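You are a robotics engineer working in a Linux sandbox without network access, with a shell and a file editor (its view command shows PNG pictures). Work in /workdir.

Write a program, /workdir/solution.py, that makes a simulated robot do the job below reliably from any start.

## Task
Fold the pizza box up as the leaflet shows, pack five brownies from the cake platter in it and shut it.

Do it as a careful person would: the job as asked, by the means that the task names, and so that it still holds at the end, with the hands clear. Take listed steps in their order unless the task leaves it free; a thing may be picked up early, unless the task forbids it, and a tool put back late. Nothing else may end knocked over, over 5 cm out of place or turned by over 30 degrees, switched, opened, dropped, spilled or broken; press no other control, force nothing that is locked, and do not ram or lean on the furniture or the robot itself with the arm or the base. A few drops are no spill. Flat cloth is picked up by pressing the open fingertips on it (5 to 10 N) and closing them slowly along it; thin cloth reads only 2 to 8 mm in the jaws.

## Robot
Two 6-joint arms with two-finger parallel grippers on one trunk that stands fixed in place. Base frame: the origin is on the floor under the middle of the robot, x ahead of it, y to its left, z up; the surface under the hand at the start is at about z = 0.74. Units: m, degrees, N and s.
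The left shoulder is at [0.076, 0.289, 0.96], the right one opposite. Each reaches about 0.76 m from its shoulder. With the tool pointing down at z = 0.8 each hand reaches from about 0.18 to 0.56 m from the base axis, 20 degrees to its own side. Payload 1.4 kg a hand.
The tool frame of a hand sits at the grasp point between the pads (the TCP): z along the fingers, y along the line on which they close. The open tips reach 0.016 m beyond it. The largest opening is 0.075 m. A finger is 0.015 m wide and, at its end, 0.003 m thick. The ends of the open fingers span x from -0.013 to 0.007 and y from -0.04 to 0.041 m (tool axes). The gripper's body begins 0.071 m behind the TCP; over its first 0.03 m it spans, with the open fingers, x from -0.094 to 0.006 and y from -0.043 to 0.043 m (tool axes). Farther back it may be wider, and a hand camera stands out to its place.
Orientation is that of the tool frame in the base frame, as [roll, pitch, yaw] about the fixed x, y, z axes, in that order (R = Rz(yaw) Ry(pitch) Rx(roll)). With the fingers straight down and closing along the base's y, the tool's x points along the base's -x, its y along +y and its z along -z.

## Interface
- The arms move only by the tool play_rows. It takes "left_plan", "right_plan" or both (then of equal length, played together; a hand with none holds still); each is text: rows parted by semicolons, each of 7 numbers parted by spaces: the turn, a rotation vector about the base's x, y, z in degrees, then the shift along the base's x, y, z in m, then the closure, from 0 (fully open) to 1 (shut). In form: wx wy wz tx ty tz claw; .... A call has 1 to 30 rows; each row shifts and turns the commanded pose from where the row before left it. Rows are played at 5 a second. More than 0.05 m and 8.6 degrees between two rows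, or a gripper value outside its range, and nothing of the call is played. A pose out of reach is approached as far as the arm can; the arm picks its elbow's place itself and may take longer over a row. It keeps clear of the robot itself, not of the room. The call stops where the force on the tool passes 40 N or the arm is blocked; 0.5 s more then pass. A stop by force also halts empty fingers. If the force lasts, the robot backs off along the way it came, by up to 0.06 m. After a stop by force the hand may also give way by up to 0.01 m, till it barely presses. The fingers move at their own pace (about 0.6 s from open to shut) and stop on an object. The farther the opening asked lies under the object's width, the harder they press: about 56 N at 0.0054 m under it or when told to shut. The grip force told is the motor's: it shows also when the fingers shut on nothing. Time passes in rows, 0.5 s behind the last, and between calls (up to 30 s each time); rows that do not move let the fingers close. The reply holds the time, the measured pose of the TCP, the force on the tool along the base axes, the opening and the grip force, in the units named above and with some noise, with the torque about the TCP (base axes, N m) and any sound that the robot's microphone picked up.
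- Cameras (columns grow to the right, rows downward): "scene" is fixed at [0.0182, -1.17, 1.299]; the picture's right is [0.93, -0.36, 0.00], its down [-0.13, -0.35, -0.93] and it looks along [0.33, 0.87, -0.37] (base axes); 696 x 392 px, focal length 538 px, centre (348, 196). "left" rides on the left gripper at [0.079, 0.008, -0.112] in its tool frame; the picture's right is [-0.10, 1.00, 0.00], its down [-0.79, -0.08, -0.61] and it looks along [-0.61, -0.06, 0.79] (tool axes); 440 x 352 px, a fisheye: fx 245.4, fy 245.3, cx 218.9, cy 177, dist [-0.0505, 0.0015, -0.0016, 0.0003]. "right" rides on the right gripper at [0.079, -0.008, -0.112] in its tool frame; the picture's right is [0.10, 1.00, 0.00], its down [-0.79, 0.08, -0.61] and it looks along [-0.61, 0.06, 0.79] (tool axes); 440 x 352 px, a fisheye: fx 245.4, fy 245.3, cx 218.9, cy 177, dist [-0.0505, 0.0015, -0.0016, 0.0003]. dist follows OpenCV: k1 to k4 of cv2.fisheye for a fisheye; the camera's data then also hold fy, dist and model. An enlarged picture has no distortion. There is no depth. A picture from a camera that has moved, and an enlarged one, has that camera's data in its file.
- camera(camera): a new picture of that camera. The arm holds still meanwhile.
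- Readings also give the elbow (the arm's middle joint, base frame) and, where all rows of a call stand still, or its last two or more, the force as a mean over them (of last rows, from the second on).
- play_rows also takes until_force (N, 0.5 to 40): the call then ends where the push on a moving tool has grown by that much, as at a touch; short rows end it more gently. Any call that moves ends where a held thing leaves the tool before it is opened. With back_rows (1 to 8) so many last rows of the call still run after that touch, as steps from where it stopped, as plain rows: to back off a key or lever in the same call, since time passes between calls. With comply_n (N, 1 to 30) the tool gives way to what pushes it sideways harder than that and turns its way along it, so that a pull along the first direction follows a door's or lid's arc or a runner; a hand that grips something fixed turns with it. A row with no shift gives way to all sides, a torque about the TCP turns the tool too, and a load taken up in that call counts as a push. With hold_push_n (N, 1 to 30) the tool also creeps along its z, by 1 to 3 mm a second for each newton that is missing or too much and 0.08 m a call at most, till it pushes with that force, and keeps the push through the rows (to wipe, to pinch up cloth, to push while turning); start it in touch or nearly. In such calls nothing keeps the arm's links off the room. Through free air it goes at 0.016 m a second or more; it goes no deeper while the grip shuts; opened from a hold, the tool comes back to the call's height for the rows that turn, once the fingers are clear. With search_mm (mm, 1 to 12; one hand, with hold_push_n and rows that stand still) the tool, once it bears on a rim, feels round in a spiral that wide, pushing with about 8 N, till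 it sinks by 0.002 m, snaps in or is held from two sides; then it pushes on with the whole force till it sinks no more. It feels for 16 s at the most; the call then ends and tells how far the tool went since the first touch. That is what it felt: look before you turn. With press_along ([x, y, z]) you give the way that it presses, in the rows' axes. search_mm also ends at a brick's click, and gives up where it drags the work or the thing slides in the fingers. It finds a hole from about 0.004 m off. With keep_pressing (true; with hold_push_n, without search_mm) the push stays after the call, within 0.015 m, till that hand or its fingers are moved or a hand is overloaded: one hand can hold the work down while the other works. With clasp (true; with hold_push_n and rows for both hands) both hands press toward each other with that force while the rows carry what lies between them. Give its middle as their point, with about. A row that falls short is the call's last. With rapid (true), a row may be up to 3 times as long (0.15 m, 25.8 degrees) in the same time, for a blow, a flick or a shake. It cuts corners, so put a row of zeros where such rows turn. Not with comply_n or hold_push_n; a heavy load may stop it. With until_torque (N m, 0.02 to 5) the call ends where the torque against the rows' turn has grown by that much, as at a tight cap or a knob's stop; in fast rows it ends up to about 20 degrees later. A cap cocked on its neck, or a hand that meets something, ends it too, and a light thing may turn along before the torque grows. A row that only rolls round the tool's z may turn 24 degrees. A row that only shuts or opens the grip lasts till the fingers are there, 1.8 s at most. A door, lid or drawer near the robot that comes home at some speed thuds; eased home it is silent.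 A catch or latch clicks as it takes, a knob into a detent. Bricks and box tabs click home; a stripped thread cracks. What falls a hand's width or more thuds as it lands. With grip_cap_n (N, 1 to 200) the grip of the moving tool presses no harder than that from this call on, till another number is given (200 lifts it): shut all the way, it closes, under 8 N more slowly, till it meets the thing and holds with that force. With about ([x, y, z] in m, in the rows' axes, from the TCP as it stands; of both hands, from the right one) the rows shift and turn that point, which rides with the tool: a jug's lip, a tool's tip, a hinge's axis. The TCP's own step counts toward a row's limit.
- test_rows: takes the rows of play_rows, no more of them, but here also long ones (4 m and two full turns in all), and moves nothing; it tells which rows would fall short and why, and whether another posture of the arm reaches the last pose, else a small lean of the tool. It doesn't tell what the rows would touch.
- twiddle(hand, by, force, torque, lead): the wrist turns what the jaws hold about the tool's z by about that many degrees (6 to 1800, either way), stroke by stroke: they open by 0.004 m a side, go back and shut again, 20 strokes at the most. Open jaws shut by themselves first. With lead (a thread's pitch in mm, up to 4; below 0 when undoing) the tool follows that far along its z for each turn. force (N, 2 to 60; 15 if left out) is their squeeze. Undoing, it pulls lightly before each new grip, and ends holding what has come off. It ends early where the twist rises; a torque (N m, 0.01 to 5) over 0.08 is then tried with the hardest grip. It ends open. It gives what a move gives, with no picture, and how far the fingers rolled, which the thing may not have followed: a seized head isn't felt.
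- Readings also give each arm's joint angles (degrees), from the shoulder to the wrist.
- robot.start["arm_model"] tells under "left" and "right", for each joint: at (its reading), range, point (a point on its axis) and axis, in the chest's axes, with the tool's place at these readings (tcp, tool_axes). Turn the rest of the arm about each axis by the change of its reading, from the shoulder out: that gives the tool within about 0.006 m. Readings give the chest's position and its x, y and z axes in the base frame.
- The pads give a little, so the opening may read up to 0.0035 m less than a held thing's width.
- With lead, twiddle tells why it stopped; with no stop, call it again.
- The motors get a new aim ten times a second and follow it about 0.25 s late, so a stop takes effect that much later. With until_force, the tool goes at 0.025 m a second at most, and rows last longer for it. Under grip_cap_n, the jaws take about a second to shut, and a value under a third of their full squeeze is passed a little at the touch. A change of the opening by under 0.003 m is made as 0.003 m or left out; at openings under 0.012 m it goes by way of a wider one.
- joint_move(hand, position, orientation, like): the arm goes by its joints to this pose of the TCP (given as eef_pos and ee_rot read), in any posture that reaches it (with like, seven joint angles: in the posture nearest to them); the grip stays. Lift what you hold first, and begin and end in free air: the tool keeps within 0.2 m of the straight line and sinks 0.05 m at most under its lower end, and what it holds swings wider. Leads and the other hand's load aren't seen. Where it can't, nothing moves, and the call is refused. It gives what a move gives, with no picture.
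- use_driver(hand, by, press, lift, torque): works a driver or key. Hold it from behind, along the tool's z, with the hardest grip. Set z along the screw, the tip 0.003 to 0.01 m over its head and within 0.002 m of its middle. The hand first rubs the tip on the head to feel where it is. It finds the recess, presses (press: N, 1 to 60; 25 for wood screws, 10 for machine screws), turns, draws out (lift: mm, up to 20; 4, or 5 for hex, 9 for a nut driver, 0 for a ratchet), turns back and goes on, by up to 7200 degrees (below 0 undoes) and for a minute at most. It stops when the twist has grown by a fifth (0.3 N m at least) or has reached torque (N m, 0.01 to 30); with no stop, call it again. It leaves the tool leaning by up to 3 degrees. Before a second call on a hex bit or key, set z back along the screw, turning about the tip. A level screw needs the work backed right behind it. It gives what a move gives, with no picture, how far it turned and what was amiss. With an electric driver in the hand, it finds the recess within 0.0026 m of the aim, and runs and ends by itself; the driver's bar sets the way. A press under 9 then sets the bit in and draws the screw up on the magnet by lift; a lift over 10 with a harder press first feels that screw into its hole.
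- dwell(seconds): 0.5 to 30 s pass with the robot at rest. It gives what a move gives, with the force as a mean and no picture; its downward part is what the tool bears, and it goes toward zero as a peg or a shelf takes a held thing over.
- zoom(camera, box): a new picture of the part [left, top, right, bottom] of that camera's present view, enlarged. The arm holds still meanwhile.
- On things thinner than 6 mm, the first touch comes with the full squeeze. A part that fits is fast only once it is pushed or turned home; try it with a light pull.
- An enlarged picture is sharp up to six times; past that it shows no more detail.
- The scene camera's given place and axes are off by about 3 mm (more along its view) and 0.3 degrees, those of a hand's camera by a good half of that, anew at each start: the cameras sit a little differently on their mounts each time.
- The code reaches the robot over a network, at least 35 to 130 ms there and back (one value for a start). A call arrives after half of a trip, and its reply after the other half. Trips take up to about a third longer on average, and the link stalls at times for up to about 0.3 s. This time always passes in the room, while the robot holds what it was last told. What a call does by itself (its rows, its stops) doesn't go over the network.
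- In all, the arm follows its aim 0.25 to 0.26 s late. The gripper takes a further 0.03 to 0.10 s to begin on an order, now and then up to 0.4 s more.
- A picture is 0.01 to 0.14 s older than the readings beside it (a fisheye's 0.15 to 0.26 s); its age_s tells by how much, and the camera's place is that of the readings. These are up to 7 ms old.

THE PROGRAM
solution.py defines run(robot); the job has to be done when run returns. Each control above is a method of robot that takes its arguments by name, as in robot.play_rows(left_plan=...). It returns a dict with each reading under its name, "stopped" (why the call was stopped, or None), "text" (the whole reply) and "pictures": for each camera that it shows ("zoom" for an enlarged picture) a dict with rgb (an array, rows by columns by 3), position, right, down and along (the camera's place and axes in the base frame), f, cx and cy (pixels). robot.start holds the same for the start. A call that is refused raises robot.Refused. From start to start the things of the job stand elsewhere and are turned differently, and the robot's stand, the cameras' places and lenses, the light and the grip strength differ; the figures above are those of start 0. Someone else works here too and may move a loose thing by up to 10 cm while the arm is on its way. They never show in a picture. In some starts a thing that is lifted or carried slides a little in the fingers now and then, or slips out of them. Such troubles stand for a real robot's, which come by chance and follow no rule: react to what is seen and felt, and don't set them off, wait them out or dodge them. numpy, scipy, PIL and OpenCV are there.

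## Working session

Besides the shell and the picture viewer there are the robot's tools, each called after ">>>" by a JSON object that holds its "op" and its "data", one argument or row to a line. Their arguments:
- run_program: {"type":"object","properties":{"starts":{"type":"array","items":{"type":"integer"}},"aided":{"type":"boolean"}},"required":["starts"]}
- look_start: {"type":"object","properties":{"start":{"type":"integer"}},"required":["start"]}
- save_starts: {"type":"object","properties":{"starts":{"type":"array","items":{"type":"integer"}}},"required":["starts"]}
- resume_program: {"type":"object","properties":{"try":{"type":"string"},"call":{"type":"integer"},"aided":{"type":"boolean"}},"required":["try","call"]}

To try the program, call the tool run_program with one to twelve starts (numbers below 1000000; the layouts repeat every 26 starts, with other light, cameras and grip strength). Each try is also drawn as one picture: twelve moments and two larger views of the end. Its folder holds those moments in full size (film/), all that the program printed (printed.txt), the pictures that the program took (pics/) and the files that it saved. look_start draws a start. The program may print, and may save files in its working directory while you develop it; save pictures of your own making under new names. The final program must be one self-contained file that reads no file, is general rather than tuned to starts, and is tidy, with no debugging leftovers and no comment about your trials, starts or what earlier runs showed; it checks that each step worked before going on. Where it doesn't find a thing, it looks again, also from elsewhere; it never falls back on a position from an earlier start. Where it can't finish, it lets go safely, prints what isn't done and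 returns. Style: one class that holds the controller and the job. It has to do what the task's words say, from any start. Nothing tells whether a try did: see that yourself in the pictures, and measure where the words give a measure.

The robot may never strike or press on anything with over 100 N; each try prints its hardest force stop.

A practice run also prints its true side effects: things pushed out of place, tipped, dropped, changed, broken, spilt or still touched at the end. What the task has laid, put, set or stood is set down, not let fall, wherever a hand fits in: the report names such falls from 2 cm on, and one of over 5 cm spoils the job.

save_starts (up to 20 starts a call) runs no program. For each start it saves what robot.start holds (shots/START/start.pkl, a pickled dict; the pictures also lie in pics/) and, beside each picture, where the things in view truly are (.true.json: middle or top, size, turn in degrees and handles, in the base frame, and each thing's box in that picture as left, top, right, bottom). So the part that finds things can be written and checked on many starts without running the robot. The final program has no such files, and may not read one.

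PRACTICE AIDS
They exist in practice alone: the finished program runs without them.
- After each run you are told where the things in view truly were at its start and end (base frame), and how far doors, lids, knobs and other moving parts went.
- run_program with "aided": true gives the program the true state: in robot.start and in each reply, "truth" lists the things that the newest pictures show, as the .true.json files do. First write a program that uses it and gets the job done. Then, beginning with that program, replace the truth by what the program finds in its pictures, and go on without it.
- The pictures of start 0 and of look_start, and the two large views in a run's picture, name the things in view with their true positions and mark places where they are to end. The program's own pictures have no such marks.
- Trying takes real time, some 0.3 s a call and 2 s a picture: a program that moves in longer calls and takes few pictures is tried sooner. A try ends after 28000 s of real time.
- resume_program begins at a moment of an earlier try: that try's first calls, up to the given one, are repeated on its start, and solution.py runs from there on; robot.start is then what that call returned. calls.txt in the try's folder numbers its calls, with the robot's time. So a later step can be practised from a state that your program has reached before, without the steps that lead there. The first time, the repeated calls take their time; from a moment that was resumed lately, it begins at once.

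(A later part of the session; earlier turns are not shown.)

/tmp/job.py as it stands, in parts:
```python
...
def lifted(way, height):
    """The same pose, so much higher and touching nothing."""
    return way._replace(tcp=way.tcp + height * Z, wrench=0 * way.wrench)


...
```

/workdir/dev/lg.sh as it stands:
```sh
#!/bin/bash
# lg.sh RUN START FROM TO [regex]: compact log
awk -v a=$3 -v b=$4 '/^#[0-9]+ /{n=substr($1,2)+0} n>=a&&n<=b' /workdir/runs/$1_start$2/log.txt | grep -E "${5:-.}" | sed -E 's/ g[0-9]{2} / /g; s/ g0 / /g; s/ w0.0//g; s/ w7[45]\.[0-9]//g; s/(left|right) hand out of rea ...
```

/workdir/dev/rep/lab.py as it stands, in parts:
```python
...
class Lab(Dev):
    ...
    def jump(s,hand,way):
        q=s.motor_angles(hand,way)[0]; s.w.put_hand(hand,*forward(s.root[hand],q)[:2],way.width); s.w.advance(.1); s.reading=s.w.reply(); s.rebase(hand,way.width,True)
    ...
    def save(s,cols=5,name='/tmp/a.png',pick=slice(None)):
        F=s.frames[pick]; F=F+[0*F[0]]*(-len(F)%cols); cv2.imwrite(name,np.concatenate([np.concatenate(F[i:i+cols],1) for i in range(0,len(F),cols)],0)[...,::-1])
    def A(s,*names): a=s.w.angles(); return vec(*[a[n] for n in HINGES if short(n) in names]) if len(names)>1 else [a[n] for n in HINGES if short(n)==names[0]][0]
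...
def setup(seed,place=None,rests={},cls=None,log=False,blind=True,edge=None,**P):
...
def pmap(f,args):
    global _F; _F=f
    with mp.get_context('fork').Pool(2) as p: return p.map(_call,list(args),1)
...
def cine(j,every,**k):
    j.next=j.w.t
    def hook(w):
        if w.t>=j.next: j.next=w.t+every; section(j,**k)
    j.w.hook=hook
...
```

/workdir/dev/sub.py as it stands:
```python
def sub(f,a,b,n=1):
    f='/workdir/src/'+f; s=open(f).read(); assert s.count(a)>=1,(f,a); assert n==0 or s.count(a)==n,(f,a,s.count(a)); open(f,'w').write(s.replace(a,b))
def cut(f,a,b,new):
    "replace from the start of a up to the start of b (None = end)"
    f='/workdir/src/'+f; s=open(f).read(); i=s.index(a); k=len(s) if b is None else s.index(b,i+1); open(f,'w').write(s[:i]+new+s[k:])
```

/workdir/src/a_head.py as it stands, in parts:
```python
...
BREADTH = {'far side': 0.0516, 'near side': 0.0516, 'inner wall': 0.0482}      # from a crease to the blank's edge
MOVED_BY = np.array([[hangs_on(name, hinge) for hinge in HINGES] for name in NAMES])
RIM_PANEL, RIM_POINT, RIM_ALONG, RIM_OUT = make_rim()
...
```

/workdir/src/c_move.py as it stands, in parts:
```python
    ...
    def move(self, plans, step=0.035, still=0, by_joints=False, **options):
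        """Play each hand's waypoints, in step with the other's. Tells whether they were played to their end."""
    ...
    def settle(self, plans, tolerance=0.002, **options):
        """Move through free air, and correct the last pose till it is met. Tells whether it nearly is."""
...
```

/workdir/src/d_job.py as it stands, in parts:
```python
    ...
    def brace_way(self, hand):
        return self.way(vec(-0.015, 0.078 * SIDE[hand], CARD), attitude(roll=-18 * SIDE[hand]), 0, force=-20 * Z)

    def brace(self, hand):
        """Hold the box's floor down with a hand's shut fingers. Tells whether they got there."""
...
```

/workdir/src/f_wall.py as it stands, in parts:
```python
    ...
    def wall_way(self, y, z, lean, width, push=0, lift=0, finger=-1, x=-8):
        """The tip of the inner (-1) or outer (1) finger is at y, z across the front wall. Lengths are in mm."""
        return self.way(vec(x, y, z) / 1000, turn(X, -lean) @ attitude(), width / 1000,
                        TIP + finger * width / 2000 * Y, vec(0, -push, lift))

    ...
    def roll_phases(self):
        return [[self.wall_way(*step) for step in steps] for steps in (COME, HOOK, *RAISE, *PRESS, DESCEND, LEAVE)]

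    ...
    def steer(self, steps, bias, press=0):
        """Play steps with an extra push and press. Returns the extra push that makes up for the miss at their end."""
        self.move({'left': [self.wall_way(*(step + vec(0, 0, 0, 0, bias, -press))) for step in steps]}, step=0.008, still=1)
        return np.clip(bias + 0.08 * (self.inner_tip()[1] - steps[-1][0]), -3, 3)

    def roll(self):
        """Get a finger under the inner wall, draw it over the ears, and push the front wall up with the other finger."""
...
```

```bash
cd /workdir && cat > /tmp/p1.py <<'EOF'
exec(open('/tmp/sub.py').read())
sub('a_head.py', "MOVED_BY = np.array(", """WALL = ('front wall', 'wall top', 'inner wall')
EAR_PUSH = {'back': 164, 'front': 124}                     # how far the ears are pushed; they spring back about half way
# The roll of the front wall: a fingertip's y and z, the tool's lean, the opening, and the push and lift that it takes.
COME = (222, 60, 40, 0), (220, 10, 40, 0)
HOOK = ((218, 3, 40, 0), (218, 3, 40, 0, 0, -2), (217, 3, 40, 0, 0, -2), (214, 3, 40, 0, 1, -1), (201, 5, 40, 0, 2.5),
        (197, 30, 20, 0, 2.5), (181, 49, -5, 0, 2, -0.5), (160, 68, -20, 0, 1.6, -1), (133, 75, -24, 0, 1.3, -1),
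        (115, 72, -24, 0, 1.2, -1.3), (105, 70, -15, 0, 1.2, -1.8))
RAISE = ((101, 73, 15, 50, 0.1, -0.5), (96, 71, 36, 70, 0.3, -2.2)), ((81, 75, 50, 55, 3.3, -0.2),)
PRESS = ((78, 57, 29, 44, -0.5, -8),), ((69, 57, 18, 62, -0.4, -12),), ((59, 40, 4, 34, 3.3, -7.4),)
DESCEND = ((64, 19, 7, 28, -1.2, -2.6),)
LEAVE = (85, 30, 0, 27), (85, 100, 0, 27)
MOVED_BY = np.array(""")
EOF
python3 /tmp/p1.py; dev/mk.sh /tmp/e.py; cat dev/wrap.py; cat dev/rep/lab.py; ls /tmp/w*.py; sed -n 1,60p /tmp/w10.py
```

```text
# ---------------------------------------------------------------- DEV
import os, sys, pickle, glob, traceback
np.set_printoptions(precision=1, suppress=True, linewidth=220)
START = int(re.findall(r'start(\d+)', os.getcwd())[-1]) if 'start' in os.getcwd() else -1
START_DRY = '/dry' in os.getcwd()
def short(n): return {'front wall':'FW','wall top':'WT','inner wall':'IW','back wall':'BW','lid':'L','flap':'FL'}.get(n) or n[0]+''.join(w[0] for w in n.split()[1:]).upper()
def own(n): return n[10:].replace('left', 'far').replace('right', 'near').replace('lid wing', 'wing').replace('lid flap', 'flap')
def pad(j):
    n = TILT + 1 - len(j.state); j.state = np.pad(j.state, (0, n)); j.spread = np.pad(j.spread, (0, n))
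class Spy:
    def __init__(s, robot):
        s.r, s.start, s.n, s.Refused = robot, robot.start, 0, robot.Refused
        s.ang, s.seen, s.box, s.br, s.t, s.tilt = {}, {}, None, [], 0, 0; s.trace = [(0, 'start', {}, {a: b for a, b in robot.start.items() if a not in ('pictures', 'truth')})]; s.take(robot.start)
    def take(s, r):
        s.t = r.get('time_s', s.t); T = r.get('truth') or []
        s.seen = {own(t['name']): t['now'] for t in T if 'now' in t}; s.ang.update(s.seen)
        for t in T:
            if t['name'] == 'pizza box': s.box = vec(*t['centre'][:2], (t['yaw'] + 360) % 360 - 180); s.tilt = t['tilt']
        b = [t for t in T if t['name'] == 'brownie']
        if b: s.br = b
    def __getattr__(s, name):
        def f(**k):
            r = getattr(s.r, name)(**k); s.n += 1; s.take(r); s.last = r; s.trace.append((s.n, name, k, {a: b for a, b in r.items() if a not in ('pictures', 'truth')})); return r
        return f
class Dev(PizzaBoxJob):
    SAVE = None
    def __init__(s, robot, resume=None):
        s.out = open('log.txt', 'w', buffering=1); s.snaps = {}; s.pics = []; s.told = {}
        super().__init__(Spy(robot))
        if resume:
            S = pickle.load(open(glob.glob('/workdir/runs/%s_start%d' % (resume, START))[0] + '/snaps.pkl', 'rb'))
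            t = min(S, key=lambda t: abs(t - robot.start['time_s'])); d = pickle.loads(S[t]); s.robot.n = d.pop('n'); s.robot.ang = {**d.pop('ang'), **s.robot.ang}
            d['aim'] = {h: Way(*w) for h, w in d['aim'].items()}; d['bracing'] = set(d['bracing']); s.__dict__.update(d); pad(s); s.snaps[t] = S[t]; s.say('resumed at call', s.robot.n, 't', t, robot.start['time_s'])
    def say(s, *a): print(*a, file=s.out)
    def keep(s):
        d = {k: v for k, v in s.__dict__.items() if k not in ('robot', 'out', 'snaps', 'pics', 'told', 'hold', 'out_dir')}
        d['aim'] = {h: tuple(w) for h, w in s.aim.items()}
        d['reading'] = {k: v for k, v in s.reading.items() if k != 'pictures'}
        s.snaps[s.robot.t] = pickle.dumps({**d, 'n': s.robot.n, 'ang': dict(s.robot.ang)})
    def where(s):
        fr = [f for f in traceback.extract_stack() if f.name not in ('move', 'where', 'observe', 'head', 'settle', 'glide', 'look', 'plan', '<module>', 'run', 'main')]
        return '%s:%d' % (fr[-1].name[:9], fr[-1].lineno) if fr else ''
    def head(s):
        R = s.robot; ch = {n: v for n, v in R.seen.items() if abs(v - s.told.get(n, 0)) >= 1}; s.told.update(ch)
        b = '' if R.box is None else ' B%.0f,%.0f,%.1f%s' % (R.box[0] * 1e3, R.box[1] * 1e3, R.box[2], ' tilt%s' % R.tilt if R.tilt else '')
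        if b == s.told.get('b'): b = ''
        else: s.told['b'] = b
        return '#%d t%.0f %s%s %s' % (R.n, R.t, s.where(), b, ' '.join('%s=%.0f' % (short(n), v) for n, v in ch.items()))
    def move(s, plans, *a, **k):
        ok = super().move(plans, *a, **k); o = ''
        if START_DRY:
            for h, w in plans.items():
                m = s.margin(h, stack(w))
                if m.min() < 2: o += ' MARG%s%.0f@%d/%d' % (h[0], m.min(), m.argmin(), len(m))
            g = s.between(s.occupied('left', s.aim['left'], True), s.occupied('right', s.aim['right'], True))
            if g < 5: o += ' GAP%.0f' % g
        for h in plans:
            p, T = s.in_box(h, TIP + (s.FINGER(h) if hasattr(s, 'FINGER') else 0)); F = np.array(s.reading[h + '_contact_force']) @ s.box_frame()[1]
            o += ' |%s %.0f,%.0f,%.0f w%.1f g%.0f F%.0f,%.0f,%.0f' % (h[0], *p * 1e3, s.width(h) * 1e3, s.reading[h + '_gripper_force'], *F)
        x = [l for l in s.reading['text'].split('\n') if 'out of reach' in l or 'ound' in l[:8] or 'hear' in l or 'lick' in l]
        s.say(s.head() + o, (s.reading['stopped'] or '')[-110:], *[l[-150:] for l in x]); s.keep()
        return ok
    def rebase(s, *a, **k):
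        super().rebase(*a, **k)
        if len(s.aim) == 2: s.keep()
    def observe(s, hand, picture):
        s.pics.append(dict(n=s.robot.n, hand=hand, pic=picture, state=s.state.copy(), spread=s.spread.copy(), reading={k: v for k, v in s.reading.items() if k not in ('pictures', 'truth')}, aim=dict(s.aim), sighted=set(s.sighted), ang=dict(s.robot.ang), box=s.robot.box))
        ok = super().observe(hand, picture); R = s.robot; e = s.state[BOX]
        A = ' '.join('%s~%.0f(%.0f)±%.0f' % (short(n), s.angle(n), R.ang.get(n, 0), s.doubt(n)) for n in HINGES if max(abs(s.angle(n)), abs(R.ang.get(n, 0))) > 1.5)
        s.say(s.head(), 'SEE', hand[0], 'ok' if ok else 'FAIL', '%.2f %d %s' % (s.match[0], s.match[1], 'anew' * s.match[2]), 'est %.0f,%.0f,%.1f' % (e[0] * 1e3, e[1] * 1e3, np.degrees(e[2])), A); s.keep()
        return ok
    def plan(s, choices, places=None, *a):
        import time; t = time.process_time(); sc, c, p = r = super().plan(choices, places, *a); A = getattr(c.phases, 'args', ())[:4]
        eul = lambda T: Rotation.from_matrix(T @ np.diag([-1., 1, -1])).as_euler('zxy', degrees=True).round()
        if len(choices) > 1 or places is not None or s.where().startswith('arrange'): s.say('PLAN', s.where(), 's%.0f %s %s' % (sc, (p * [1e3, 1e3, 57.3]).round() if places is not None else '-', c.hand[0]), *[eul(x) if np.ndim(x) == 2 else x for x in A], 'cpu%.1f' % (time.process_time() - t))
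        if sc < 0 and places is None and s.where().startswith('arrange'):
            for c2 in choices[:3]: s.say('   WHY', s.why(c2.hand, stack([w for ph in c2.phases() for w in ph])))
        return r
    def why(s, hand, way):
        q, give, spare = s.motor_angles(hand, way); tcp, tool, *_, balls = forward(s.root[hand], q + give); hull = tcp[..., None, :] + HULL @ undo(tool)
        P = dict(ledge=1e3 * (outside(hull, *LEDGE) - LEDGE_GAP - 0.012 * (np.abs(hull[..., 1]) > 0.22)).min(-1), col=1e3 * (outside(hull - s.root[hand], *COLUMN).min(-1) - LEDGE_GAP), spare=1e3 * spare, table=s.over_table(way), all=s.margin(hand, way))
        for k, v in enumerate(np.degrees(np.minimum(q + give - JOINT_RANGE[:, 0], JOINT_RANGE[:, 1] - q - give)).T): P['j%d' % (k + 1)] = v
        return ' '.join('%s%.0f@%d' % (k + '=', v.min(), v.argmin()) for k, v in P.items() if v.min() < 8)
    def settle(s, plans, tolerance=0.002, **k):
        ok = super().settle(plans, tolerance, **k)
        if not ok: s.say('MISS', *['%s %.0f' % (h[0], 1e3 * np.linalg.norm(s.aim[h].tcp - w[-1].tcp)) for h, w in plans.items()])
        return ok
    def go(s, last=99):
        s.stage = getattr(s, 'stage', 0)
        for name, step in s.steps()[s.stage:last]:
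            step(); s.stage += 1; s.mark('stage%d' % s.stage)
            if s.stage == 1: s.say('EDGES table %.3f platter %.3f loose' % (s.table_edge, s.platter_edge), np.array(s.loose) * [1e3, 1e3, 1, 10])
            pickle.dump(s.snaps, open('snaps.pkl', 'wb'))
    def mark(s, tag):
        R = s.robot; m = 'MARK %s #%d t%.0f ' % (tag, R.n, R.t) + ' '.join('%s=%.0f' % (short(n), v) for n, v in R.ang.items() if abs(v) > 1.5); s.say(m); START >= 0 and print(m if tag in ('stop', 'end') else ' '.join(m.split()[1:4]), end='; '); s.keep()
def main(robot, steps, resume=None, cls=None, retire=False):
    j = (cls or Dev)(robot, resume)
    try: steps(j)
    except GiveUp as e: print('GIVEUP', e); j.say('GIVEUP', e)
    except Exception: print(traceback.format_exc()[-700:]); j.say(traceback.format_exc())
    if retire:
        try: j.mark('stop'); j.retire()
        except Exception: print(traceback.format_exc()[-700:]); j.say(traceback.format_exc())
    j.mark('end'); pickle.dump(j.robot.trace, open('trace.pkl', 'wb')); pickle.dump(j.snaps, open('snaps.pkl', 'wb')); pickle.dump([{**p, 'aim': {h: tuple(w) for h, w in p['aim'].items()}} for p in j.pics], open('pics.pkl', 'wb'))
# stage experiments in the replica, with an oracle in place of the pictures
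import sys,os,time,io; os.environ['OMP_NUM_THREADS']=os.environ['OPENBLAS_NUM_THREADS']='1'
sys.path[:0]=['/workdir/dev/rep','/tmp']
import world, job, multiprocessing as mp
from job import *
cv2.setNumThreads(1); os.makedirs('/tmp/rep/x',exist_ok=True); os.chdir('/tmp/rep/x')
class Lab(Dev):
    NOISE=1.0; ANGLE=2.0
    def keep(s): pass
    def learn_fingertips(s,*a): pass
    def snap(s,hand): s.reading={**s.reading,**s.robot.camera(camera=hand)}; return s.reading['pictures'][hand]
    def observe(s,hand,picture):
        if not s.w.blind: return super().observe(hand,picture)
        w,r=s.w,s.rng; o,R=w.box(); p=w.place(); tilt=np.arcsin(-R[2,1]); s.reset(TILT,tilt if s.state[TILT] else 0,0.01*(s.state[TILT]>0))
        o=o+R@(0.103*Y)-turn(Z,p[2])@(0.103*Y)
        s.reset(BOX,vec(*o[:2],np.radians(p[2]))+(s.bias+r.normal(size=3)*.6)*vec(.0012,.0012,.006)*s.NOISE,[.001,.001,.005])
        for h,a in w.angles().items():
            if s.doubt(h)>1 or abs(a-s.angle(h))>5: s.expect(h,a+r.normal()*s.ANGLE*(abs(a)>3),2)
        s.sighted.add(hand); s.say(s.head(),'SEE'); return True
    def jump(s,hand,way):
        q=s.motor_angles(hand,way)[0]; s.w.put_hand(hand,*forward(s.root[hand],q)[:2],way.width); s.w.advance(.1); s.reading=s.w.reply(); s.rebase(hand,way.width,True)
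    def shot(s,text=''):
        if s.views is None: return
        im=np.concatenate([s.w.view(**v) for v in s.views],0); a=s.w.angles()
        for k,t in enumerate(('%.1f %s'%(s.w.t,text),' '.join('%s%.0f'%(n,s.A(n)) for n in s.show))): cv2.putText(im,t,(2,11+12*k),0,.38,(255,255,0),1)
        s.frames.append(im)
    def film(s,every,views,show):
        s.views,s.show=views,show; s.next=0
        def hook(w):
            if every and w.t>=s.next: s.next=w.t+every; s.shot()
        s.w.hook=hook
    def save(s,cols=5,name='/tmp/a.png',pick=slice(None)):
        F=s.frames[pick]; F=F+[0*F[0]]*(-len(F)%cols); cv2.imwrite(name,np.concatenate([np.concatenate(F[i:i+cols],1) for i in range(0,len(F),cols)],0)[...,::-1])
    def A(s,*names): a=s.w.angles(); return vec(*[a[n] for n in HINGES if short(n) in names]) if len(names)>1 else [a[n] for n in HINGES if short(n)==names[0]][0]
    def peak(s,name):
        i=[short(n) for n in HINGES].index(name); v=np.degrees(s.w.peak[i]); s.w.peak[i]=-9; return v
def setup(seed,place=None,rests={},cls=None,log=False,blind=True,edge=None,**P):
    w=world.World(seed,blind=blind,**P); rests={[n for n in HINGES if short(n)==k][0]:v for k,v in rests.items()}
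    if edge is not None:
        dx=edge-(w.m.geom('platter').pos[0]-.035)
        for g in ('table','platter'): w.m.geom(g).pos[0]+=dx
        for i in range(5): w.d.qpos[w.m.jnt_qposadr[w.m.body('b%d'%i).jntadr[0]]]+=dx
        w.m.bvh_aabb[w.m.body_bvhadr[0]:][:w.m.body_bvhnum[0],3]+=abs(dx)
    j=(cls or Lab)(w); j.w=w; j.rng=r=np.random.default_rng(seed+77); j.bias=r.normal(size=3); j.frames=[]; j.views=None
    j.out=sys.stdout if log is True else open(log or '/dev/null','w')
    for h in HANDS:
        j.reset(ARM[h],w.err[h]+np.r_[np.zeros(12),r.normal(size=3)*.001*j.NOISE,np.zeros(6)],ARM_SPREAD*.1); j.jump(h,Way(vec(.3,.45*SIDE[h],.98),attitude(),OPEN,np.zeros(6)))
    if place is not None or rests: w.set_box(w.place() if place is None else vec(*place),rests); w.advance(.6)
    j.platter_edge=w.m.geom('platter').pos[0]-.036; j.table_edge=j.platter_edge-.35
    j.loose=[vec(*w.d.body('b%d'%i).xpos[:2],0,.9) for i in range(5)]
    b=w.blind; w.blind=True; j.observe('left',None); j.observe('right',None); w.blind=b; w.peak[:]=0; j.reading=w.reply(); return j
def _call(a):
    try: return _F(*a) if isinstance(a,tuple) else _F(a)
    except GiveUp as e: return 'GIVEUP %s'%e
def pmap(f,args):
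    global _F; _F=f
    with mp.get_context('fork').Pool(2) as p: return p.map(_call,list(args),1)
def tips(j,h):
    p,R=j.w.tool(h); o,B=j.w.box(); w=j.w.d.qpos[j.w.fq[h]]
    return [((p+R@vec(-.001,k*(w[i]+.001),.016)-o)@B*1e3) for i,k in enumerate((1,-1))]
def con(j,least=.5,skip=('table',)):
    nm=lambda n:short(n) if n in HINGES else n.replace('left','L').replace('right','R')
    return ' '.join('%s/%s:%.0f'%(nm(a),nm(b),v) for (a,b),v in j.w.contacts(least).items() if not(('table' in (a,b) or 'platter' in (a,b)) and not(a[:4] in('left','righ') or b[:4] in('left','righ'))))
def sweep(f,ranges,n,seed0=0,fmt='%5.2f',bins=4):
    """f(seed, params) -> score(s). Prints the mean score in each quarter of each parameter's range."""
    r=np.random.default_rng(seed0+5); K=[{k:(v[r.integers(len(v))] if isinstance(v,list) else r.uniform(*v)) for k,v in ranges.items()} for _ in range(n)]
    t=time.time(); R=pmap(f,[(seed0+i,k) for i,k in enumerate(K)]); ok=[i for i,x in enumerate(R) if not isinstance(x,str)]; S=np.array([R[i] for i in ok],float).reshape(len(ok),-1); K=[K[i] for i in ok]
    print('n',len(ok),'of',n,'mean',*[fmt%v for v in S.mean(0)],'%.0fs'%(time.time()-t)); pickle.dump((K,S,ok),open('/tmp/sweep.pkl','wb'))
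    for k,v in ranges.items():
        b=np.array([v.index(x[k]) if isinstance(v,list) else int((x[k]-v[0])/(v[1]-v[0])*bins) for x in K]); m=len(v) if isinstance(v,list) else bins
        print('%-8s %-18s'%(k,str(v).replace(' ','')),' | '.join(' '.join(fmt%S[b==i,c].mean() for i in range(m) if (b==i).any()) for c in range(S.shape[1])),flush=True)
    return K,S
def vary(seed):
    r=np.random.default_rng(seed+999); return dict(imp=r.choice([.995,.998,.999]),impratio=r.choice([3,10,30]),density=r.uniform(.5,.85))
def marg(cond=lambda k,s,i:True,fmt='%5.2f',bins=4):
    K,S,ok=pickle.load(open('/tmp/sweep.pkl','rb')); I=[n for n in range(len(K)) if cond(K[n],S[n],ok[n])]; K=[K[n] for n in I]; S=S[I]; print('n',len(I),'mean',*[fmt%v for v in S.mean(0)])
    for k in K[0]:
        v=[x[k] for x in K]; u=sorted(set(v),key=str if isinstance(v[0],str) else None); b=np.array([u.index(x) for x in v]) if len(u)<8 else np.argsort(np.argsort(v))*bins//len(v)
        print('%-8s %-18s'%(k,str(u).replace(' ','') if len(u)<8 else '%.3g..%.3g'%(u[0],u[-1])),' | '.join(' '.join(fmt%S[b==i,c].mean() for i in range(b.max()+1)) for c in range(S.shape[1])))
def section(j,text='',y0=30,y1=200,z1=125,k=1.15):
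    """Side view (Y-Z) of the wall, the front ears and the left fingers."""
    w=j.w; o,B=w.box(); im=np.full((int(z1*k)+6,int((y1-y0)*k),3),255,np.uint8); px=lambda P:np.round(np.c_[(P[:,1]*1e3-y0)*k,(z1-P[:,2]*1e3)*k]*8).astype(np.int32)
    def geom(g,c,fill):
        m,d=w.m,w.d; t=m.geom_type[g]
        v=m.mesh_vert[m.mesh_vertadr[m.geom_dataid[g]]:][:m.mesh_vertnum[m.geom_dataid[g]]] if t==7 else m.geom_size[g]*np.array(list(product((-1,1),repeat=3)))
        H=cv2.convexHull(px((v@d.geom_xmat[g].reshape(3,3).T+d.geom_xpos[g]-o)@B))
        cv2.fillPoly(im,[H],c,cv2.LINE_AA,3) if fill else cv2.polylines(im,[H],True,c,1,cv2.LINE_AA,3)
    for name,c,fill in (('floor',(200,170,120),1),('front wall',(200,120,0),1),('wall top',(0,0,0),1),('inner wall',(0,150,0),1),('far front ear',(255,0,0),0),('near front ear',(0,0,255),0),('leftf1',(90,90,90),0),('leftf-1',(90,90,90),0),('rightf1',(190,90,190),0),('rightf-1',(190,90,190),0)):
        for g in np.nonzero(w.m.geom_bodyid==w.m.body(name).id)[0]: geom(g,c,fill)
    a=j.A('FW','WT','IW'); cv2.putText(im,'%.0f %.0f %.0f E%.0f %.0f'%(*a,j.A('fFE'),j.A('nFE')),(2,10),0,.36,(0,0,0),1); cv2.putText(im,'%.1f S%.0f %.0f %s'%(w.t,j.A('fS'),j.A('nS'),text),(2,22),0,.36,(0,0,0),1); im[:,-1]=0; im[-1]=0; j.frames.append(im)
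def cine(j,every,**k):
    j.next=j.w.t
    def hook(w):
        if w.t>=j.next: j.next=w.t+every; section(j,**k)
    j.w.hook=hook
def fresh(f,args):
    """Each call in a new fork, so that prepared worlds stay as they are."""
    global _F; _F=f
    with mp.get_context('fork').Pool(2,maxtasksperchild=1) as p: return p.map(_call,list(args),1)
def evolve(f,x,sigma,worlds,gens,pairs=24,rate=.5,name='/tmp/evo',fmt=lambda x:x.round(1).tolist()):
    """f(world, x) -> (score, extras...). Antithetic search; sigma 0 keeps an entry fixed."""
    r=np.random.default_rng(int(time.time())); x=np.array(x,float); sigma=np.array(sigma,float); v=0*x; t=time.time()
    for g in range(gens):
        if os.path.exists(name+'.stop'): break
        E=r.normal(size=(pairs,)+x.shape); W=r.permutation(np.arange(max(pairs,worlds))%worlds)[:pairs]
        R=fresh(f,[(w,x+k*sigma*e) for w,e in zip(W,E) for k in (1,-1)]); n=max(len(a) for a in R if not isinstance(a,str)); R=np.array([[0]*n if isinstance(a,str) else a for a in R],float)
        d=R[0::2,0]-R[1::2,0]; d=np.clip(d/(np.abs(d).mean()+.05),-2.5,2.5); v=.4*v+rate*np.tensordot(d,E,1)/pairs; x=x+sigma*v
        print(g,'%.0fs'%(time.time()-t),R.mean(0).round(2),flush=True); np.save(name+'.npy',x)
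    return x
/tmp/w1.py
/tmp/w10.py
/tmp/w2.py
/tmp/w3.py
/tmp/w4.py
/tmp/w5.py
/tmp/w6.py
/tmp/w7.py
/tmp/w8.py
/tmp/w9.py
exec(open("/tmp/w7.py").read().rsplit("if __na"+"me__",1)[0])
def prep(seed,k):
    r=np.random.default_rng(seed); u=r.uniform; E=k['E']
    j=setup(seed,(.37+u(-.015,.015),u(-.03,.03),u(-3,3)),dict(fS=k['S']+u(-2,2),nS=k['S']+u(-2,2),fFE=E+u(-4,4),nFE=E+u(-4,4),fBE=88,nBE=88,FW=0,WT=u(10,18),IW=2),edge=.58,
            mu_card=k['mu_card'],mu_pad=k['mu_pad'],fw=k['fw'],moment=k['moment'],band=u(.06,.12),**vary(seed))
    j.jump('right',lifted(j.brace_way('right'),.02)); j.jump('left',lifted(j.hook_phases()[0][1],.01)); j.brace('right')
    above,rise,over,away=j.hook_phases(); at=partial(j.wall_way,-1,x=-8); d=k['d']
    j.settle({'left':above[1:]},.002); j.move({'left':rise[:-3]+[at(186-d*.7,54-d*.7,-5,0,2,-.5),at(161-d*.2,75-d,-20,0,1.6,-1),at(132+d*.2,82-d,-24,0,1.3,-1)]},step=.012)
    j.move({'left':[at(112+d*.5,78-d*.8,-24,0,1.2,-1.3),at(101+d*.6,74-d*.6,-15,0,1.2,-1.8)]},step=.012); return j
def f(seed,k):
    j=prep(seed,k); a=j.A('FW','WT','IW'); hooked=a[0]>42 and a[1]>45
    x=XA.copy(); x[:2,0]+=k['e']*.7; x[:2,1]-=k['e']*.7
    r=rollA(j,x); lost=r[2]+r[3]+r[4]<135
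    return hooked,r[1],lost,r[5]>120
if __name__=='__main__':
    sweep(f,dict(E=(30,66),S=(73,79),mu_card=(.4,.65),mu_pad=(.8,1.1),fw=(.62,.85),moment=(.85,1.15),d=(2,8),e=(0,6)),200,2000,fmt="%4.2f")
```

```bash
cd /workdir && cat > /tmp/s1.py <<'EOF'
exec(open('/workdir/dev/rep/lab.py').read())
def f(seed):
    r=np.random.default_rng(seed); u=r.uniform
    j=setup(seed,(.37+u(-.015,.015),u(-.03,.03),u(-3,3)),dict(fS=77,nS=77,fFE=62,nFE=62,fBE=88,nBE=88,FW=0,WT=3,IW=20),edge=.58,log='/tmp/rep/s1_%d.txt'%seed)
    j.clicks=0
    seated=j.roll()
    return seated,j.clicks,j.A('FW','WT','IW'),j.A('fS','nS','fFE','nFE'),j.w.t
for x in pmap(f,range(8)): print(x)
EOF
time python3 /tmp/s1.py; cut -c1-170 /tmp/rep/s1_1.txt
```

```text
(True, 0, array([ 1.9,  4.2, 19.8]), array([74.1, 59.7, 74.1, 59.7]), 52.78000000000265)
(np.False_, 0, array([44.2, 26.2, 22.1]), array([69.7, 67.9, 69.7, 67.9]), 41.06000000000082)
(np.True_, 0, array([46.3, 25.3, 21.6]), array([69.4, 69.2, 69.4, 69.2]), 42.440000000001035)
(np.False_, 0, array([18.3, 31.6, 21.9]), array([69.6, 62.4, 69.6, 62.4]), 39.46000000000057)
(np.True_, 0, array([43.2, 24.2, 23.4]), array([69.5, 67.2, 69.5, 67.2]), 42.240000000001004)
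(True, 0, array([ 2.8,  3.8, 19.8]), array([74.1, 59.6, 74.1, 59.6]), 50.80000000000234)
(np.True_, 0, array([43.5, 27.9, 22.1]), array([69.4, 67.2, 69.4, 67.2]), 42.640000000001066)
(True, 0, array([ 4.3,  5.7, 19.8]), array([74.1, 59.7, 74.1, 59.7]), 49.220000000002095)
#0 t0 setup:51 B325,-22,-5.0  SEE
#0 t0 setup:51  SEE
PLAN arrange:859 s12 - l cpu0.0
#1 t3 arrange:864 B370,27,-2.1 WT=3 IW=20 fS=76 fFE=62 fBE=88 nS=76 nFE=62 nBE=88 |l -9,221,58 w0.0 g42 F-1,-1,-2 
#2 t3 arrange:865  SEE
#3 t6 brace:937  |r -16,-76,21 w0.0 g42 F1,-1,-1 
#4 t8 brace:938 fS=75 nS=75 |r -17,-79,6 w0.0 g42 F-1,-0,25 
#5 t8 brace:942  SEE
#6 t10 roll:1192  |l -9,220,9 w0.0 g42 F-1,1,0 
#7 t15 roll:1193 FW=38 WT=46 IW=48 fS=71 fFE=66 nS=71 nFE=66 |l -11,118,74 w0.0 g42 F-1,4,5 
#8 t18 steer:1186 FW=16 WT=26 IW=22 fS=75 fFE=62 nS=75 nFE=62 |l -9,131,42 w68.8 g0 F0,2,-0 
#9 t20 steer:1186 FW=44 WT=25 fS=69 fFE=67 nS=69 nFE=67 |l -7,111,45 w54.0 g2 F-1,5,-2 
#10 t22 steer:1186 FW=33 WT=26 IW=21 fS=70 fFE=62 nS=70 nFE=62 |l -5,119,21 w44.6 g1 F2,-0,-0 
#11 t24 steer:1186 FW=26 WT=29 IW=24 fS=72 nS=72 |l -10,119,20 w63.6 g1 F1,2,-0 
#12 t27 steer:1186 FW=89 WT=19 IW=18 fS=69 fFE=96 fBE=87 nS=69 nFE=96 nBE=87 |l -11,86,34 w34.5 g4 F1,5,6 
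#13 t28 steer:1186 FW=73 WT=17 IW=33 fS=70 fFE=83 nS=70 nFE=83 |l -11,103,33 w29.9 g18 F-5,8,17 
#14 t31 seat:1215 FW=51 WT=43 IW=17 fFE=72 nFE=72 |l -13,130,28 w15.5 g20 F-4,5,13 
#15 t33 seat:1215  |l -13,129,28 w15.5 g15 F-3,3,12 
#16 t35 seat:1215 FW=56 WT=39 IW=12 fS=69 fFE=74 nS=69 nFE=74 |l -14,127,31 w12.6 g30 F-8,3,16 
#17 t38 seat:1218 FW=54 WT=47 IW=14 |l -12,128,30 w14.6 g30 F2,-0,33 
#18 t39 roll:1204 FW=63 WT=28 IW=20 fFE=78 nFE=78 |l -14,114,32 w27.9 g1 F0,3,3 
#19 t41 roll:1205 FW=44 WT=26 IW=22 fFE=68 nFE=68 |l -6,101,101 w27.7 g0 F-1,-1,1 
real	0m16.765s
user	0m30.381s
sys	0m0.241s
```

```bash
cd /workdir && cat > /tmp/s1.py <<'EOF'
exec(open('/workdir/dev/rep/lab.py').read())
def prep(seed,WT=3,IW=20,log=False):
    r=np.random.default_rng(seed); u=r.uniform
    j=setup(seed,(.37+u(-.015,.015),u(-.03,.03),u(-3,3)),dict(fS=78,nS=78,fFE=62,nFE=62,fBE=88,nBE=88,FW=0,WT=WT,IW=IW),edge=.58,log=log)
    j.clicks=0; return j
if __name__=='__main__':
    j=prep(1); j.jump('right',lifted(j.brace_way('right'),.02)); j.jump('left',j.wall_way(*COME[0])); j.brace('right')
    come,hook=j.roll_phases()[:2]; j.settle({'left':come},.002); cine(j,.3,y1=240)
    j.move({'left':hook},step=.012); b=0
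    for s in RAISE: b=j.steer(s,b)
    j.save(6)
EOF
python3 /tmp/s1.py
```

```text
(no output)
```

View /tmp/a.png

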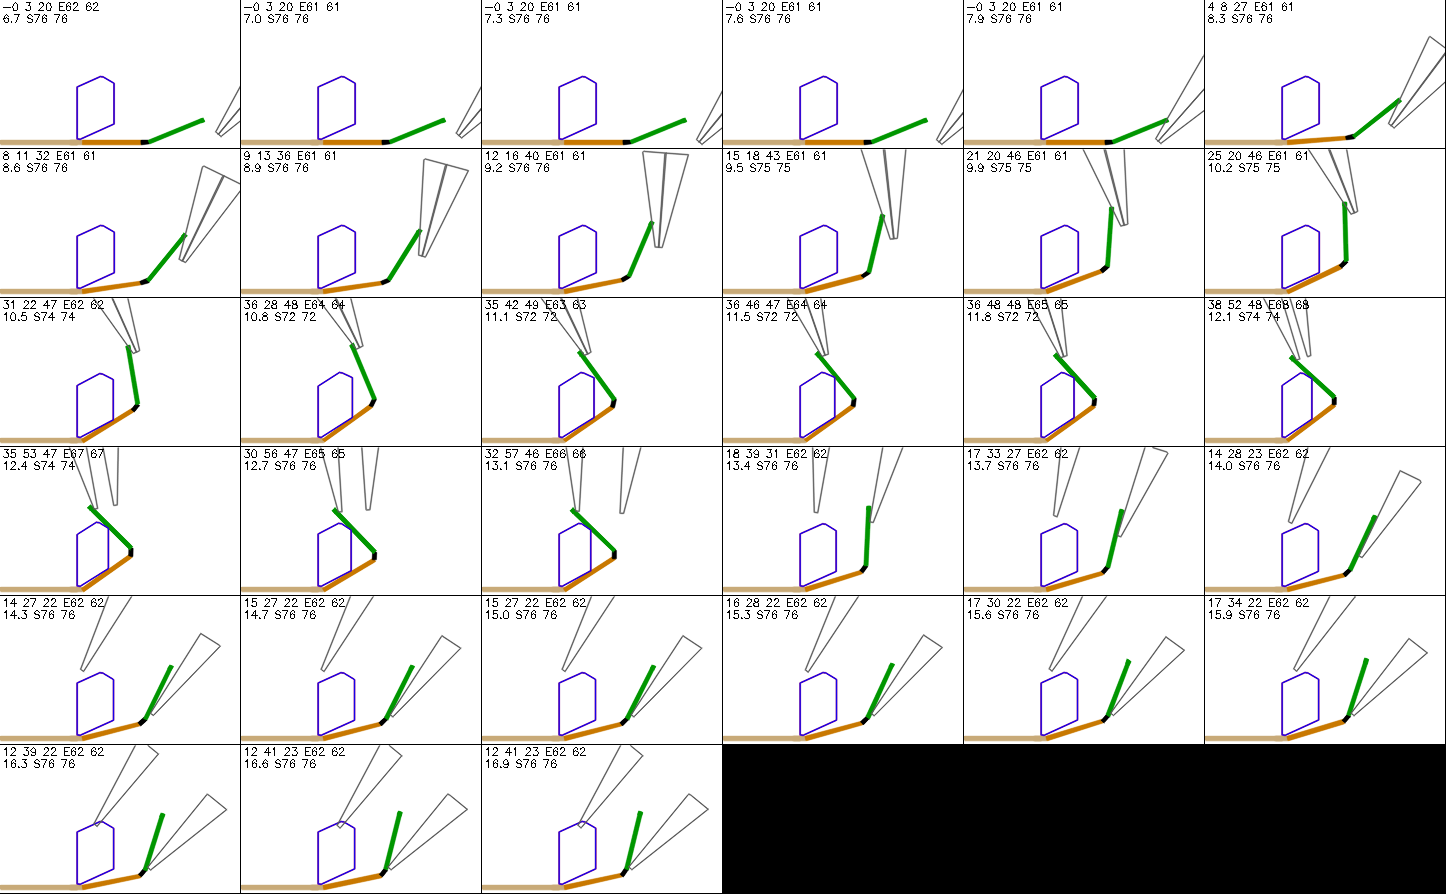

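```bash
cd /workdir && ls runs | tail -40 | tr '\n' ' '; for d in runs/05[3-7]*; do echo "== $d"; grep -E ' (hook|roll|lock|steer)[a-z_]*:' $d/log.txt | cut -c1-150 | head -14; done 2>/dev/null | head -120
```

```text
049_start1 050_start1 051_start1 052_start1 053_start1 054_start0 054_start1 054_start13 054_start20 054_start24 054_start4 054_start6 054_start7 054_start8 054_start9 055_start1 055_start13 056_start20 057_start0 057_start13 057_start14 057_start15 057_start2 057_start22 057_start25 057_start4 057_start6 057_start9 058_start0 058_start1 058_start13 058_start14 058_start15 058_start2 058_start20 058_start22 058_start25 058_start4 058_start6 058_start9 == runs/053_start1
== runs/054_start0
#277 t488 hook:1208  |l -11,218,8 w0.0 g43 F-0,-0,0 
#278 t489 hook:1208  |l -10,219,7 w0.0 g43 F-0,0,0 
#279 t490 hook:1208  |l -6,221,10 w0.0 g44 F-0,0,-2 
#280 t495 hook:1208 IW=11 WT=29 FW=49 |l -7,143,92 w0.0 g43 F-1,4,3 
#281 t497 hook:1209 IW=12 WT=88 FW=48 nS=81 |l -7,114,64 w33.8 g0 F1,1,2 
#282 t499 hook:1210 IW=2 WT=43 FW=22 |l -4,176,123 w29.5 g0 F-1,-1,-1 
#283 t499 hook:1214  SEE l ok 0.91 140  est 421,38,0.6 FW~20(22)±2 WT~45(43)±4 IW~2(2)±3 fS~78(78)±1 fFE~80(79)±3 fBE~88(80)±4 nS~81(81)±1 nFE~79(79)±
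#286 t504 roll:1219  |l -18,143,37 w74.5 g0 F0,1,0 
#287 t505 roll:1219  |l -19,143,36 w74.5 g0 F0,0,-0 
#288 t506 roll:1219  |l -16,141,41 w74.5 g0 F1,0,-1 
#289 t511 roll:1219 WT=71 IW=10 FW=84 nFE=99 fFE=104 nS=82 |l -15,87,51 w56.5 g2 F-1,0,5 
#290 t513 roll:1222 WT=88 IW=13 FW=86 nFE=102 fFE=110 nS=90 |l -14,84,39 w51.1 g2 F0,-1,7 
#291 t516 roll:1222 IW=15 |l -13,84,38 w51.5 g3 F0,-2,14 
#292 t518 roll:1222 WT=84 IW=22 nFE=99 fFE=108 |l -13,84,37 w51.8 g4 F2,-2,21 
== runs/054_start1
== runs/054_start13
#413 t748 hook:1208  |l -13,217,6 w0.0 g42 F0,-0,-0 
#414 t750 hook:1208  |l -10,220,8 w0.0 g42 F-0,-1,0 
#415 t750 hook:1208  |l -8,219,8 w0.0 g42 F-0,1,-0 
#416 t755 hook:1208 IW=11 WT=25 FW=48 |l -7,147,93 w0.0 g42 F-3,4,3 
#417 t757 hook:1209 IW=12 WT=85 |l -7,115,65 w33.6 g0 F1,1,2 
#418 t759 hook:1210 IW=2 WT=42 FW=22 |l -4,175,124 w29.6 g0 F-0,0,-0 
#419 t759 hook:1214  SEE l ok 0.87 153  est 435,46,0.2 FW~22(22)±2 WT~42(42)±4 IW~2(2)±3 fS~76(74)±1 fFE~82(80)±6 fBE~77(-1)±5 nS~82(82)±1 nFE~74(84)±
#422 t764 roll:1219  |l -18,141,35 w74.4 g0 F0,0,1 
#423 t765 roll:1219  |l -24,143,32 w74.4 g0 F2,-0,-2 
#424 t766 roll:1219  |l -15,143,44 w74.4 g0 F-1,0,-1 
#425 t771 roll:1219 IW=10 WT=73 FW=77 nFE=89 fFE=102 |l -13,88,56 w56.2 g1 F-0,1,4 
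#426 t773 roll:1222 IW=13 WT=75 FW=84 nFE=100 fFE=116 nS=84 |l -13,84,49 w52.0 g3 F-1,-1,9 
#427 t776 roll:1222 IW=14 WT=87 nFE=101 fFE=123 nS=90 |l -11,83,38 w52.0 g3 F1,-2,14 
#428 t778 roll:1222  |l -10,83,38 w52.0 g5 F0,-2,21 
== runs/054_start20
#305 t517 hook:1208  |l -11,219,6 w0.0 g39 F-0,0,0 
#306 t518 hook:1208  |l -15,218,3 w0.0 g38 F2,2,-1 
#307 t519 hook:1208  |l -3,223,13 w0.0 g38 F-1,0,-0 
#308 t522 hook:1210  |l -5,176,126 w30.0 g0 F0,-1,-0 
#309 t522 hook:1214  SEE l ok 0.91 168  est 410,103,-2.9 WT~0(4)±5 fS~74(71)±1 fFE~79(76)±3 fBE~77(1)±6 nS~71(71)±1 nFE~83(80)±4 nBE~77(77)±6
#344 t586 hook:1208  |l -13,218,6 w0.0 g35 F-0,-0,2 
#345 t586 hook:1208  |l -11,218,7 w0.0 g34 F-1,0,0 
#346 t587 hook:1208  |l -4,221,11 w0.0 g35 F-1,-1,-0 
#347 t592 hook:1208 IW=10 WT=30 FW=51 fFE=71 |l -9,143,93 w0.0 g35 F-1,3,2 
#348 t595 hook:1209 IW=12 WT=73 FW=58 fFE=81 |l -7,115,70 w34.4 g0 F2,1,3 
#349 t596 hook:1210 IW=1 WT=36 FW=26 fFE=76 |l -5,178,126 w31.4 g0 F-0,-0,-1 
#350 t596 hook:1214  SEE l ok 0.93 145  est 411,91,-2.9 FW~24(26)±2 WT~38(36)±4 IW~2(1)±3 fS~73(71)±2 fFE~79(76)±5 fBE~75(1)±5 nS~70(71)±1 nFE~82(80)±
#353 t601 roll:1219  |l -17,142,38 w75.0 g0 F0,0,-0 
#354 t606 roll:1219 B404,76,-4.0 FW=41 WT=43 IW=2 |l -20,101,25 w54.9 g0 F0,1,-1 
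== runs/054_start24
== runs/054_start4
#249 t429 hook:1208  |l -10,221,8 w0.0 g40 F-0,0,1 
#250 t430 hook:1208  |l -11,220,6 w0.0 g40 F1,-0,0 
#251 t431 hook:1208  |l -7,220,11 w0.0 g40 F0,1,-0 
#252 t435 hook:1208 IW=11 WT=31 FW=50 |l -6,141,93 w0.0 g40 F-2,3,2 
#253 t438 hook:1209 IW=13 WT=84 FW=52 nS=78 |l -5,112,66 w33.9 g0 F1,1,2 
#254 t440 hook:1210 IW=2 WT=41 FW=24 |l -5,175,126 w30.8 g0 F-0,0,-0 
#255 t440 hook:1214  SEE l ok 0.89 126  est 420,47,-0.2 FW~23(24)±2 WT~42(41)±4 IW~2(2)±3 fS~79(80)±1 fFE~77(79)±6 fBE~83(82)±4 nS~78(78)±1 nFE~80(78)
#258 t444 roll:1219  |l -19,145,36 w75.0 g0 F1,-0,-0 
#259 t445 roll:1219  |l -21,140,34 w75.0 g0 F2,1,-0 
#260 t446 roll:1219  |l -13,143,45 w75.0 g0 F-1,-0,-1 
#261 t449 roll:1230 B419,54,0.0  |l -10,102,101 w26.9 g0 F0,0,-0 
#264 t454 roll:1219  |l -20,145,36 w74.8 g0 F1,1,0 
#265 t454 roll:1219  |l -21,142,35 w74.8 g0 F-1,0,-1 
#266 t455 roll:1219  |l -11,143,43 w74.8 g0 F1,-1,-1 
== runs/054_start6
== runs/054_start7
#323 t611 hook:1208  |l -14,216,7 w0.0 g42 F-0,1,1 
#324 t612 hook:1208  |l -10,220,10 w0.0 g41 F-1,-0,0 
#325 t616 hook:1208 B435,47,-2.0 IW=13 WT=40 FW=46 nFE=78 nS=80 |l -9,143,85 w0.0 g41 F-2,4,2 
#326 t619 hook:1209 IW=11 WT=84 FW=56 nFE=82 fFE=95 nS=78 |l -8,114,64 w33.8 g0 F1,2,4 
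#327 t621 hook:1210 IW=2 WT=43 FW=25 fS=66 nFE=76 |l -8,172,116 w29.8 g0 F0,-1,-1 
#328 t621 hook:1214  SEE l ok 0.83 136  est 432,54,-0.6 FW~24(25)±2 WT~43(43)±4 IW~2(2)±3 fS~68(66)±2 fFE~82(95)±3 fBE~76(-4)±6 nS~78(78)±1 nFE~57(76)
#331 t626 roll:1219 fFE=79 |l -20,143,35 w74.9 g0 F-0,1,-1 
#332 t627 roll:1219  |l -21,142,33 w74.9 g0 F1,1,-1 
#333 t628 roll:1219  |l -15,144,42 w74.9 g0 F2,-0,-0 
#334 t633 roll:1219 WT=50 FW=39 nS=76 |l -9,115,50 w56.0 g1 F0,3,4 
#335 t636 roll:1222 FW=30 WT=46 |l -15,120,23 w53.1 g1 F0,2,2 
#336 t638 roll:1224 WT=44 FW=47 |l -17,115,28 w42.4 g1 F-2,3,1 
#337 t640 roll:1224 FW=59 nFE=79 |l -16,116,27 w27.8 g1 F-2,4,2 
#338 t642 roll:1224 FW=66 nFE=82 |l -16,117,26 w16.3 g1 F-3,3,1 
== runs/054_start8
== runs/054_start9
#275 t487 hook:1208  |l -12,219,9 w0.0 g45 F-1,1,0 
#276 t488 hook:1208  |l -10,220,6 w0.0 g45 F1,1,-1 
#277 t489 hook:1208  |l -7,221,12 w0.0 g45 F-1,0,-0 
#278 t494 hook:1208 IW=12 WT=35 FW=45 |l -6,146,91 w0.0 g45 F0,5,3 
#279 t496 hook:1209 WT=87 FW=49 nFE=84 fFE=90 |l -7,116,66 w33.6 g0 F1,1,2 
#280 t498 hook:1210 IW=1 WT=44 FW=22 nFE=81 fFE=81 |l -5,176,124 w29.6 g0 F1,-0,-1 
#281 t498 hook:1214  SEE l ok 0.86 154  est 363,49,-2.8 FW~21(22)±2 WT~46(44)±4 IW~2(1)±3 fS~70(64)±2 fFE~79(81)±6 fBE~83(80)±4 nS~72(73)±1 nFE~84(81)
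#284 t503 roll:1219  |l -18,143,38 w74.6 g0 F-0,1,1 
#285 t508 roll:1219 B364,49,-4.0 tilt1 FW=40 WT=48 BW=1 |l -23,106,28 w56.3 g1 F-1,1,-3 
#286 t509 roll:1224 B364,48,-4.0 FW=44 WT=46 BW=0 |l -22,116,20 w41.9 g2 F-1,3,1 
#287 t511 roll:1224 FW=46 IW=-2 |l -21,125,19 w29.1 g5 F-2,8,3 
#290 t516 roll:1224 FW=57 |l -22,116,28 w16.2 g4 F-0,3,9 
#290 t516 roll:1224  |l -22,116,28 w16.2 g4 F-0,3,9 
#291 t519 roll:1226 WT=10 FW=87 IW=-4 nFE=88 fFE=88 nS=71 |l -21,97,36 w2.7 g25 F-4,1,15 
== runs/055_start1
== runs/055_start13
== runs/056_start20
== runs/057_start0
== runs/057_start13
== runs/057_start14
== runs/057_start15
== runs/057_start2
== runs/057_start22
== runs/057_start25
== runs/057_start4
== runs/057_start6
== runs/057_start9
```

```bash
cd /workdir && for n in 6 4 2 13; do echo == $n; grep -n 'MARK' runs/057_start$n/log.txt | cut -c1-200; done; W=150 dev/lg.sh 057 6 255 300 | head -50
```

```text
== 6
15:MARK stage1 #14 t24 
181:MARK stage2 #152 t285 fBE=-5 nS=76 fS=76 fFE=-5 nFE=-4
231:MARK stage3 #196 t377 fBE=-5 nS=76 fS=76 WT=15 IW=3 fFE=-5 nFE=-4
314:MARK stage4 #260 t488 nBE=86 fBE=86 nS=66 fS=77 WT=15 IW=3 fFE=87 nFE=87
315:MARK end #260 t488 nBE=86 fBE=86 nS=66 fS=77 WT=15 IW=3 fFE=87 nFE=87
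== 4
15:MARK stage1 #14 t22 
87:MARK end #49 t70 
== 2
15:MARK stage1 #14 t22 
125:MARK end #108 t206 fS=3
== 13
15:MARK stage1 #14 t23 
288:MARK end #179 t324 
#255 brace |r -16,-78,2 F2,1,19 
#256 brace SEE l ok 0.75 155 est 331,6,-6.1 WT~3(15)±2 IW~14(3)±3 fS~76(77)±1 fFE~89(87)±1 fBE~88(86)±3 nS~67(67)±1 nFE~-2(-4)±0 nBE~88(86)±3
#257 fold_ear |l -157,119,51 F0,-1,0 
#258 fold_ear nFE=169 nS=66 |l -95,55,34 F1,-0,0 
#259 fold_ear nFE=87 |l -59,114,124 F0,1,-1 
#260 fold_ear SEE l ok 0.84 108 est 330,6,-5.9 WT~3(15)±2 IW~14(3)±3 fS~77(77)±2 fFE~89(87)±2 fBE~88(86)±3 nS~66(66)±1 nFE~81(87)±20 nBE~88(86)±3
MARK stage4 #260 nBE=86 fBE=86 nS=66 fS=77 WT=15 IW=3 fFE=87 nFE=87
MARK end #260 nBE=86 fBE=86 nS=66 fS=77 WT=15 IW=3 fFE=87 nFE=87
```

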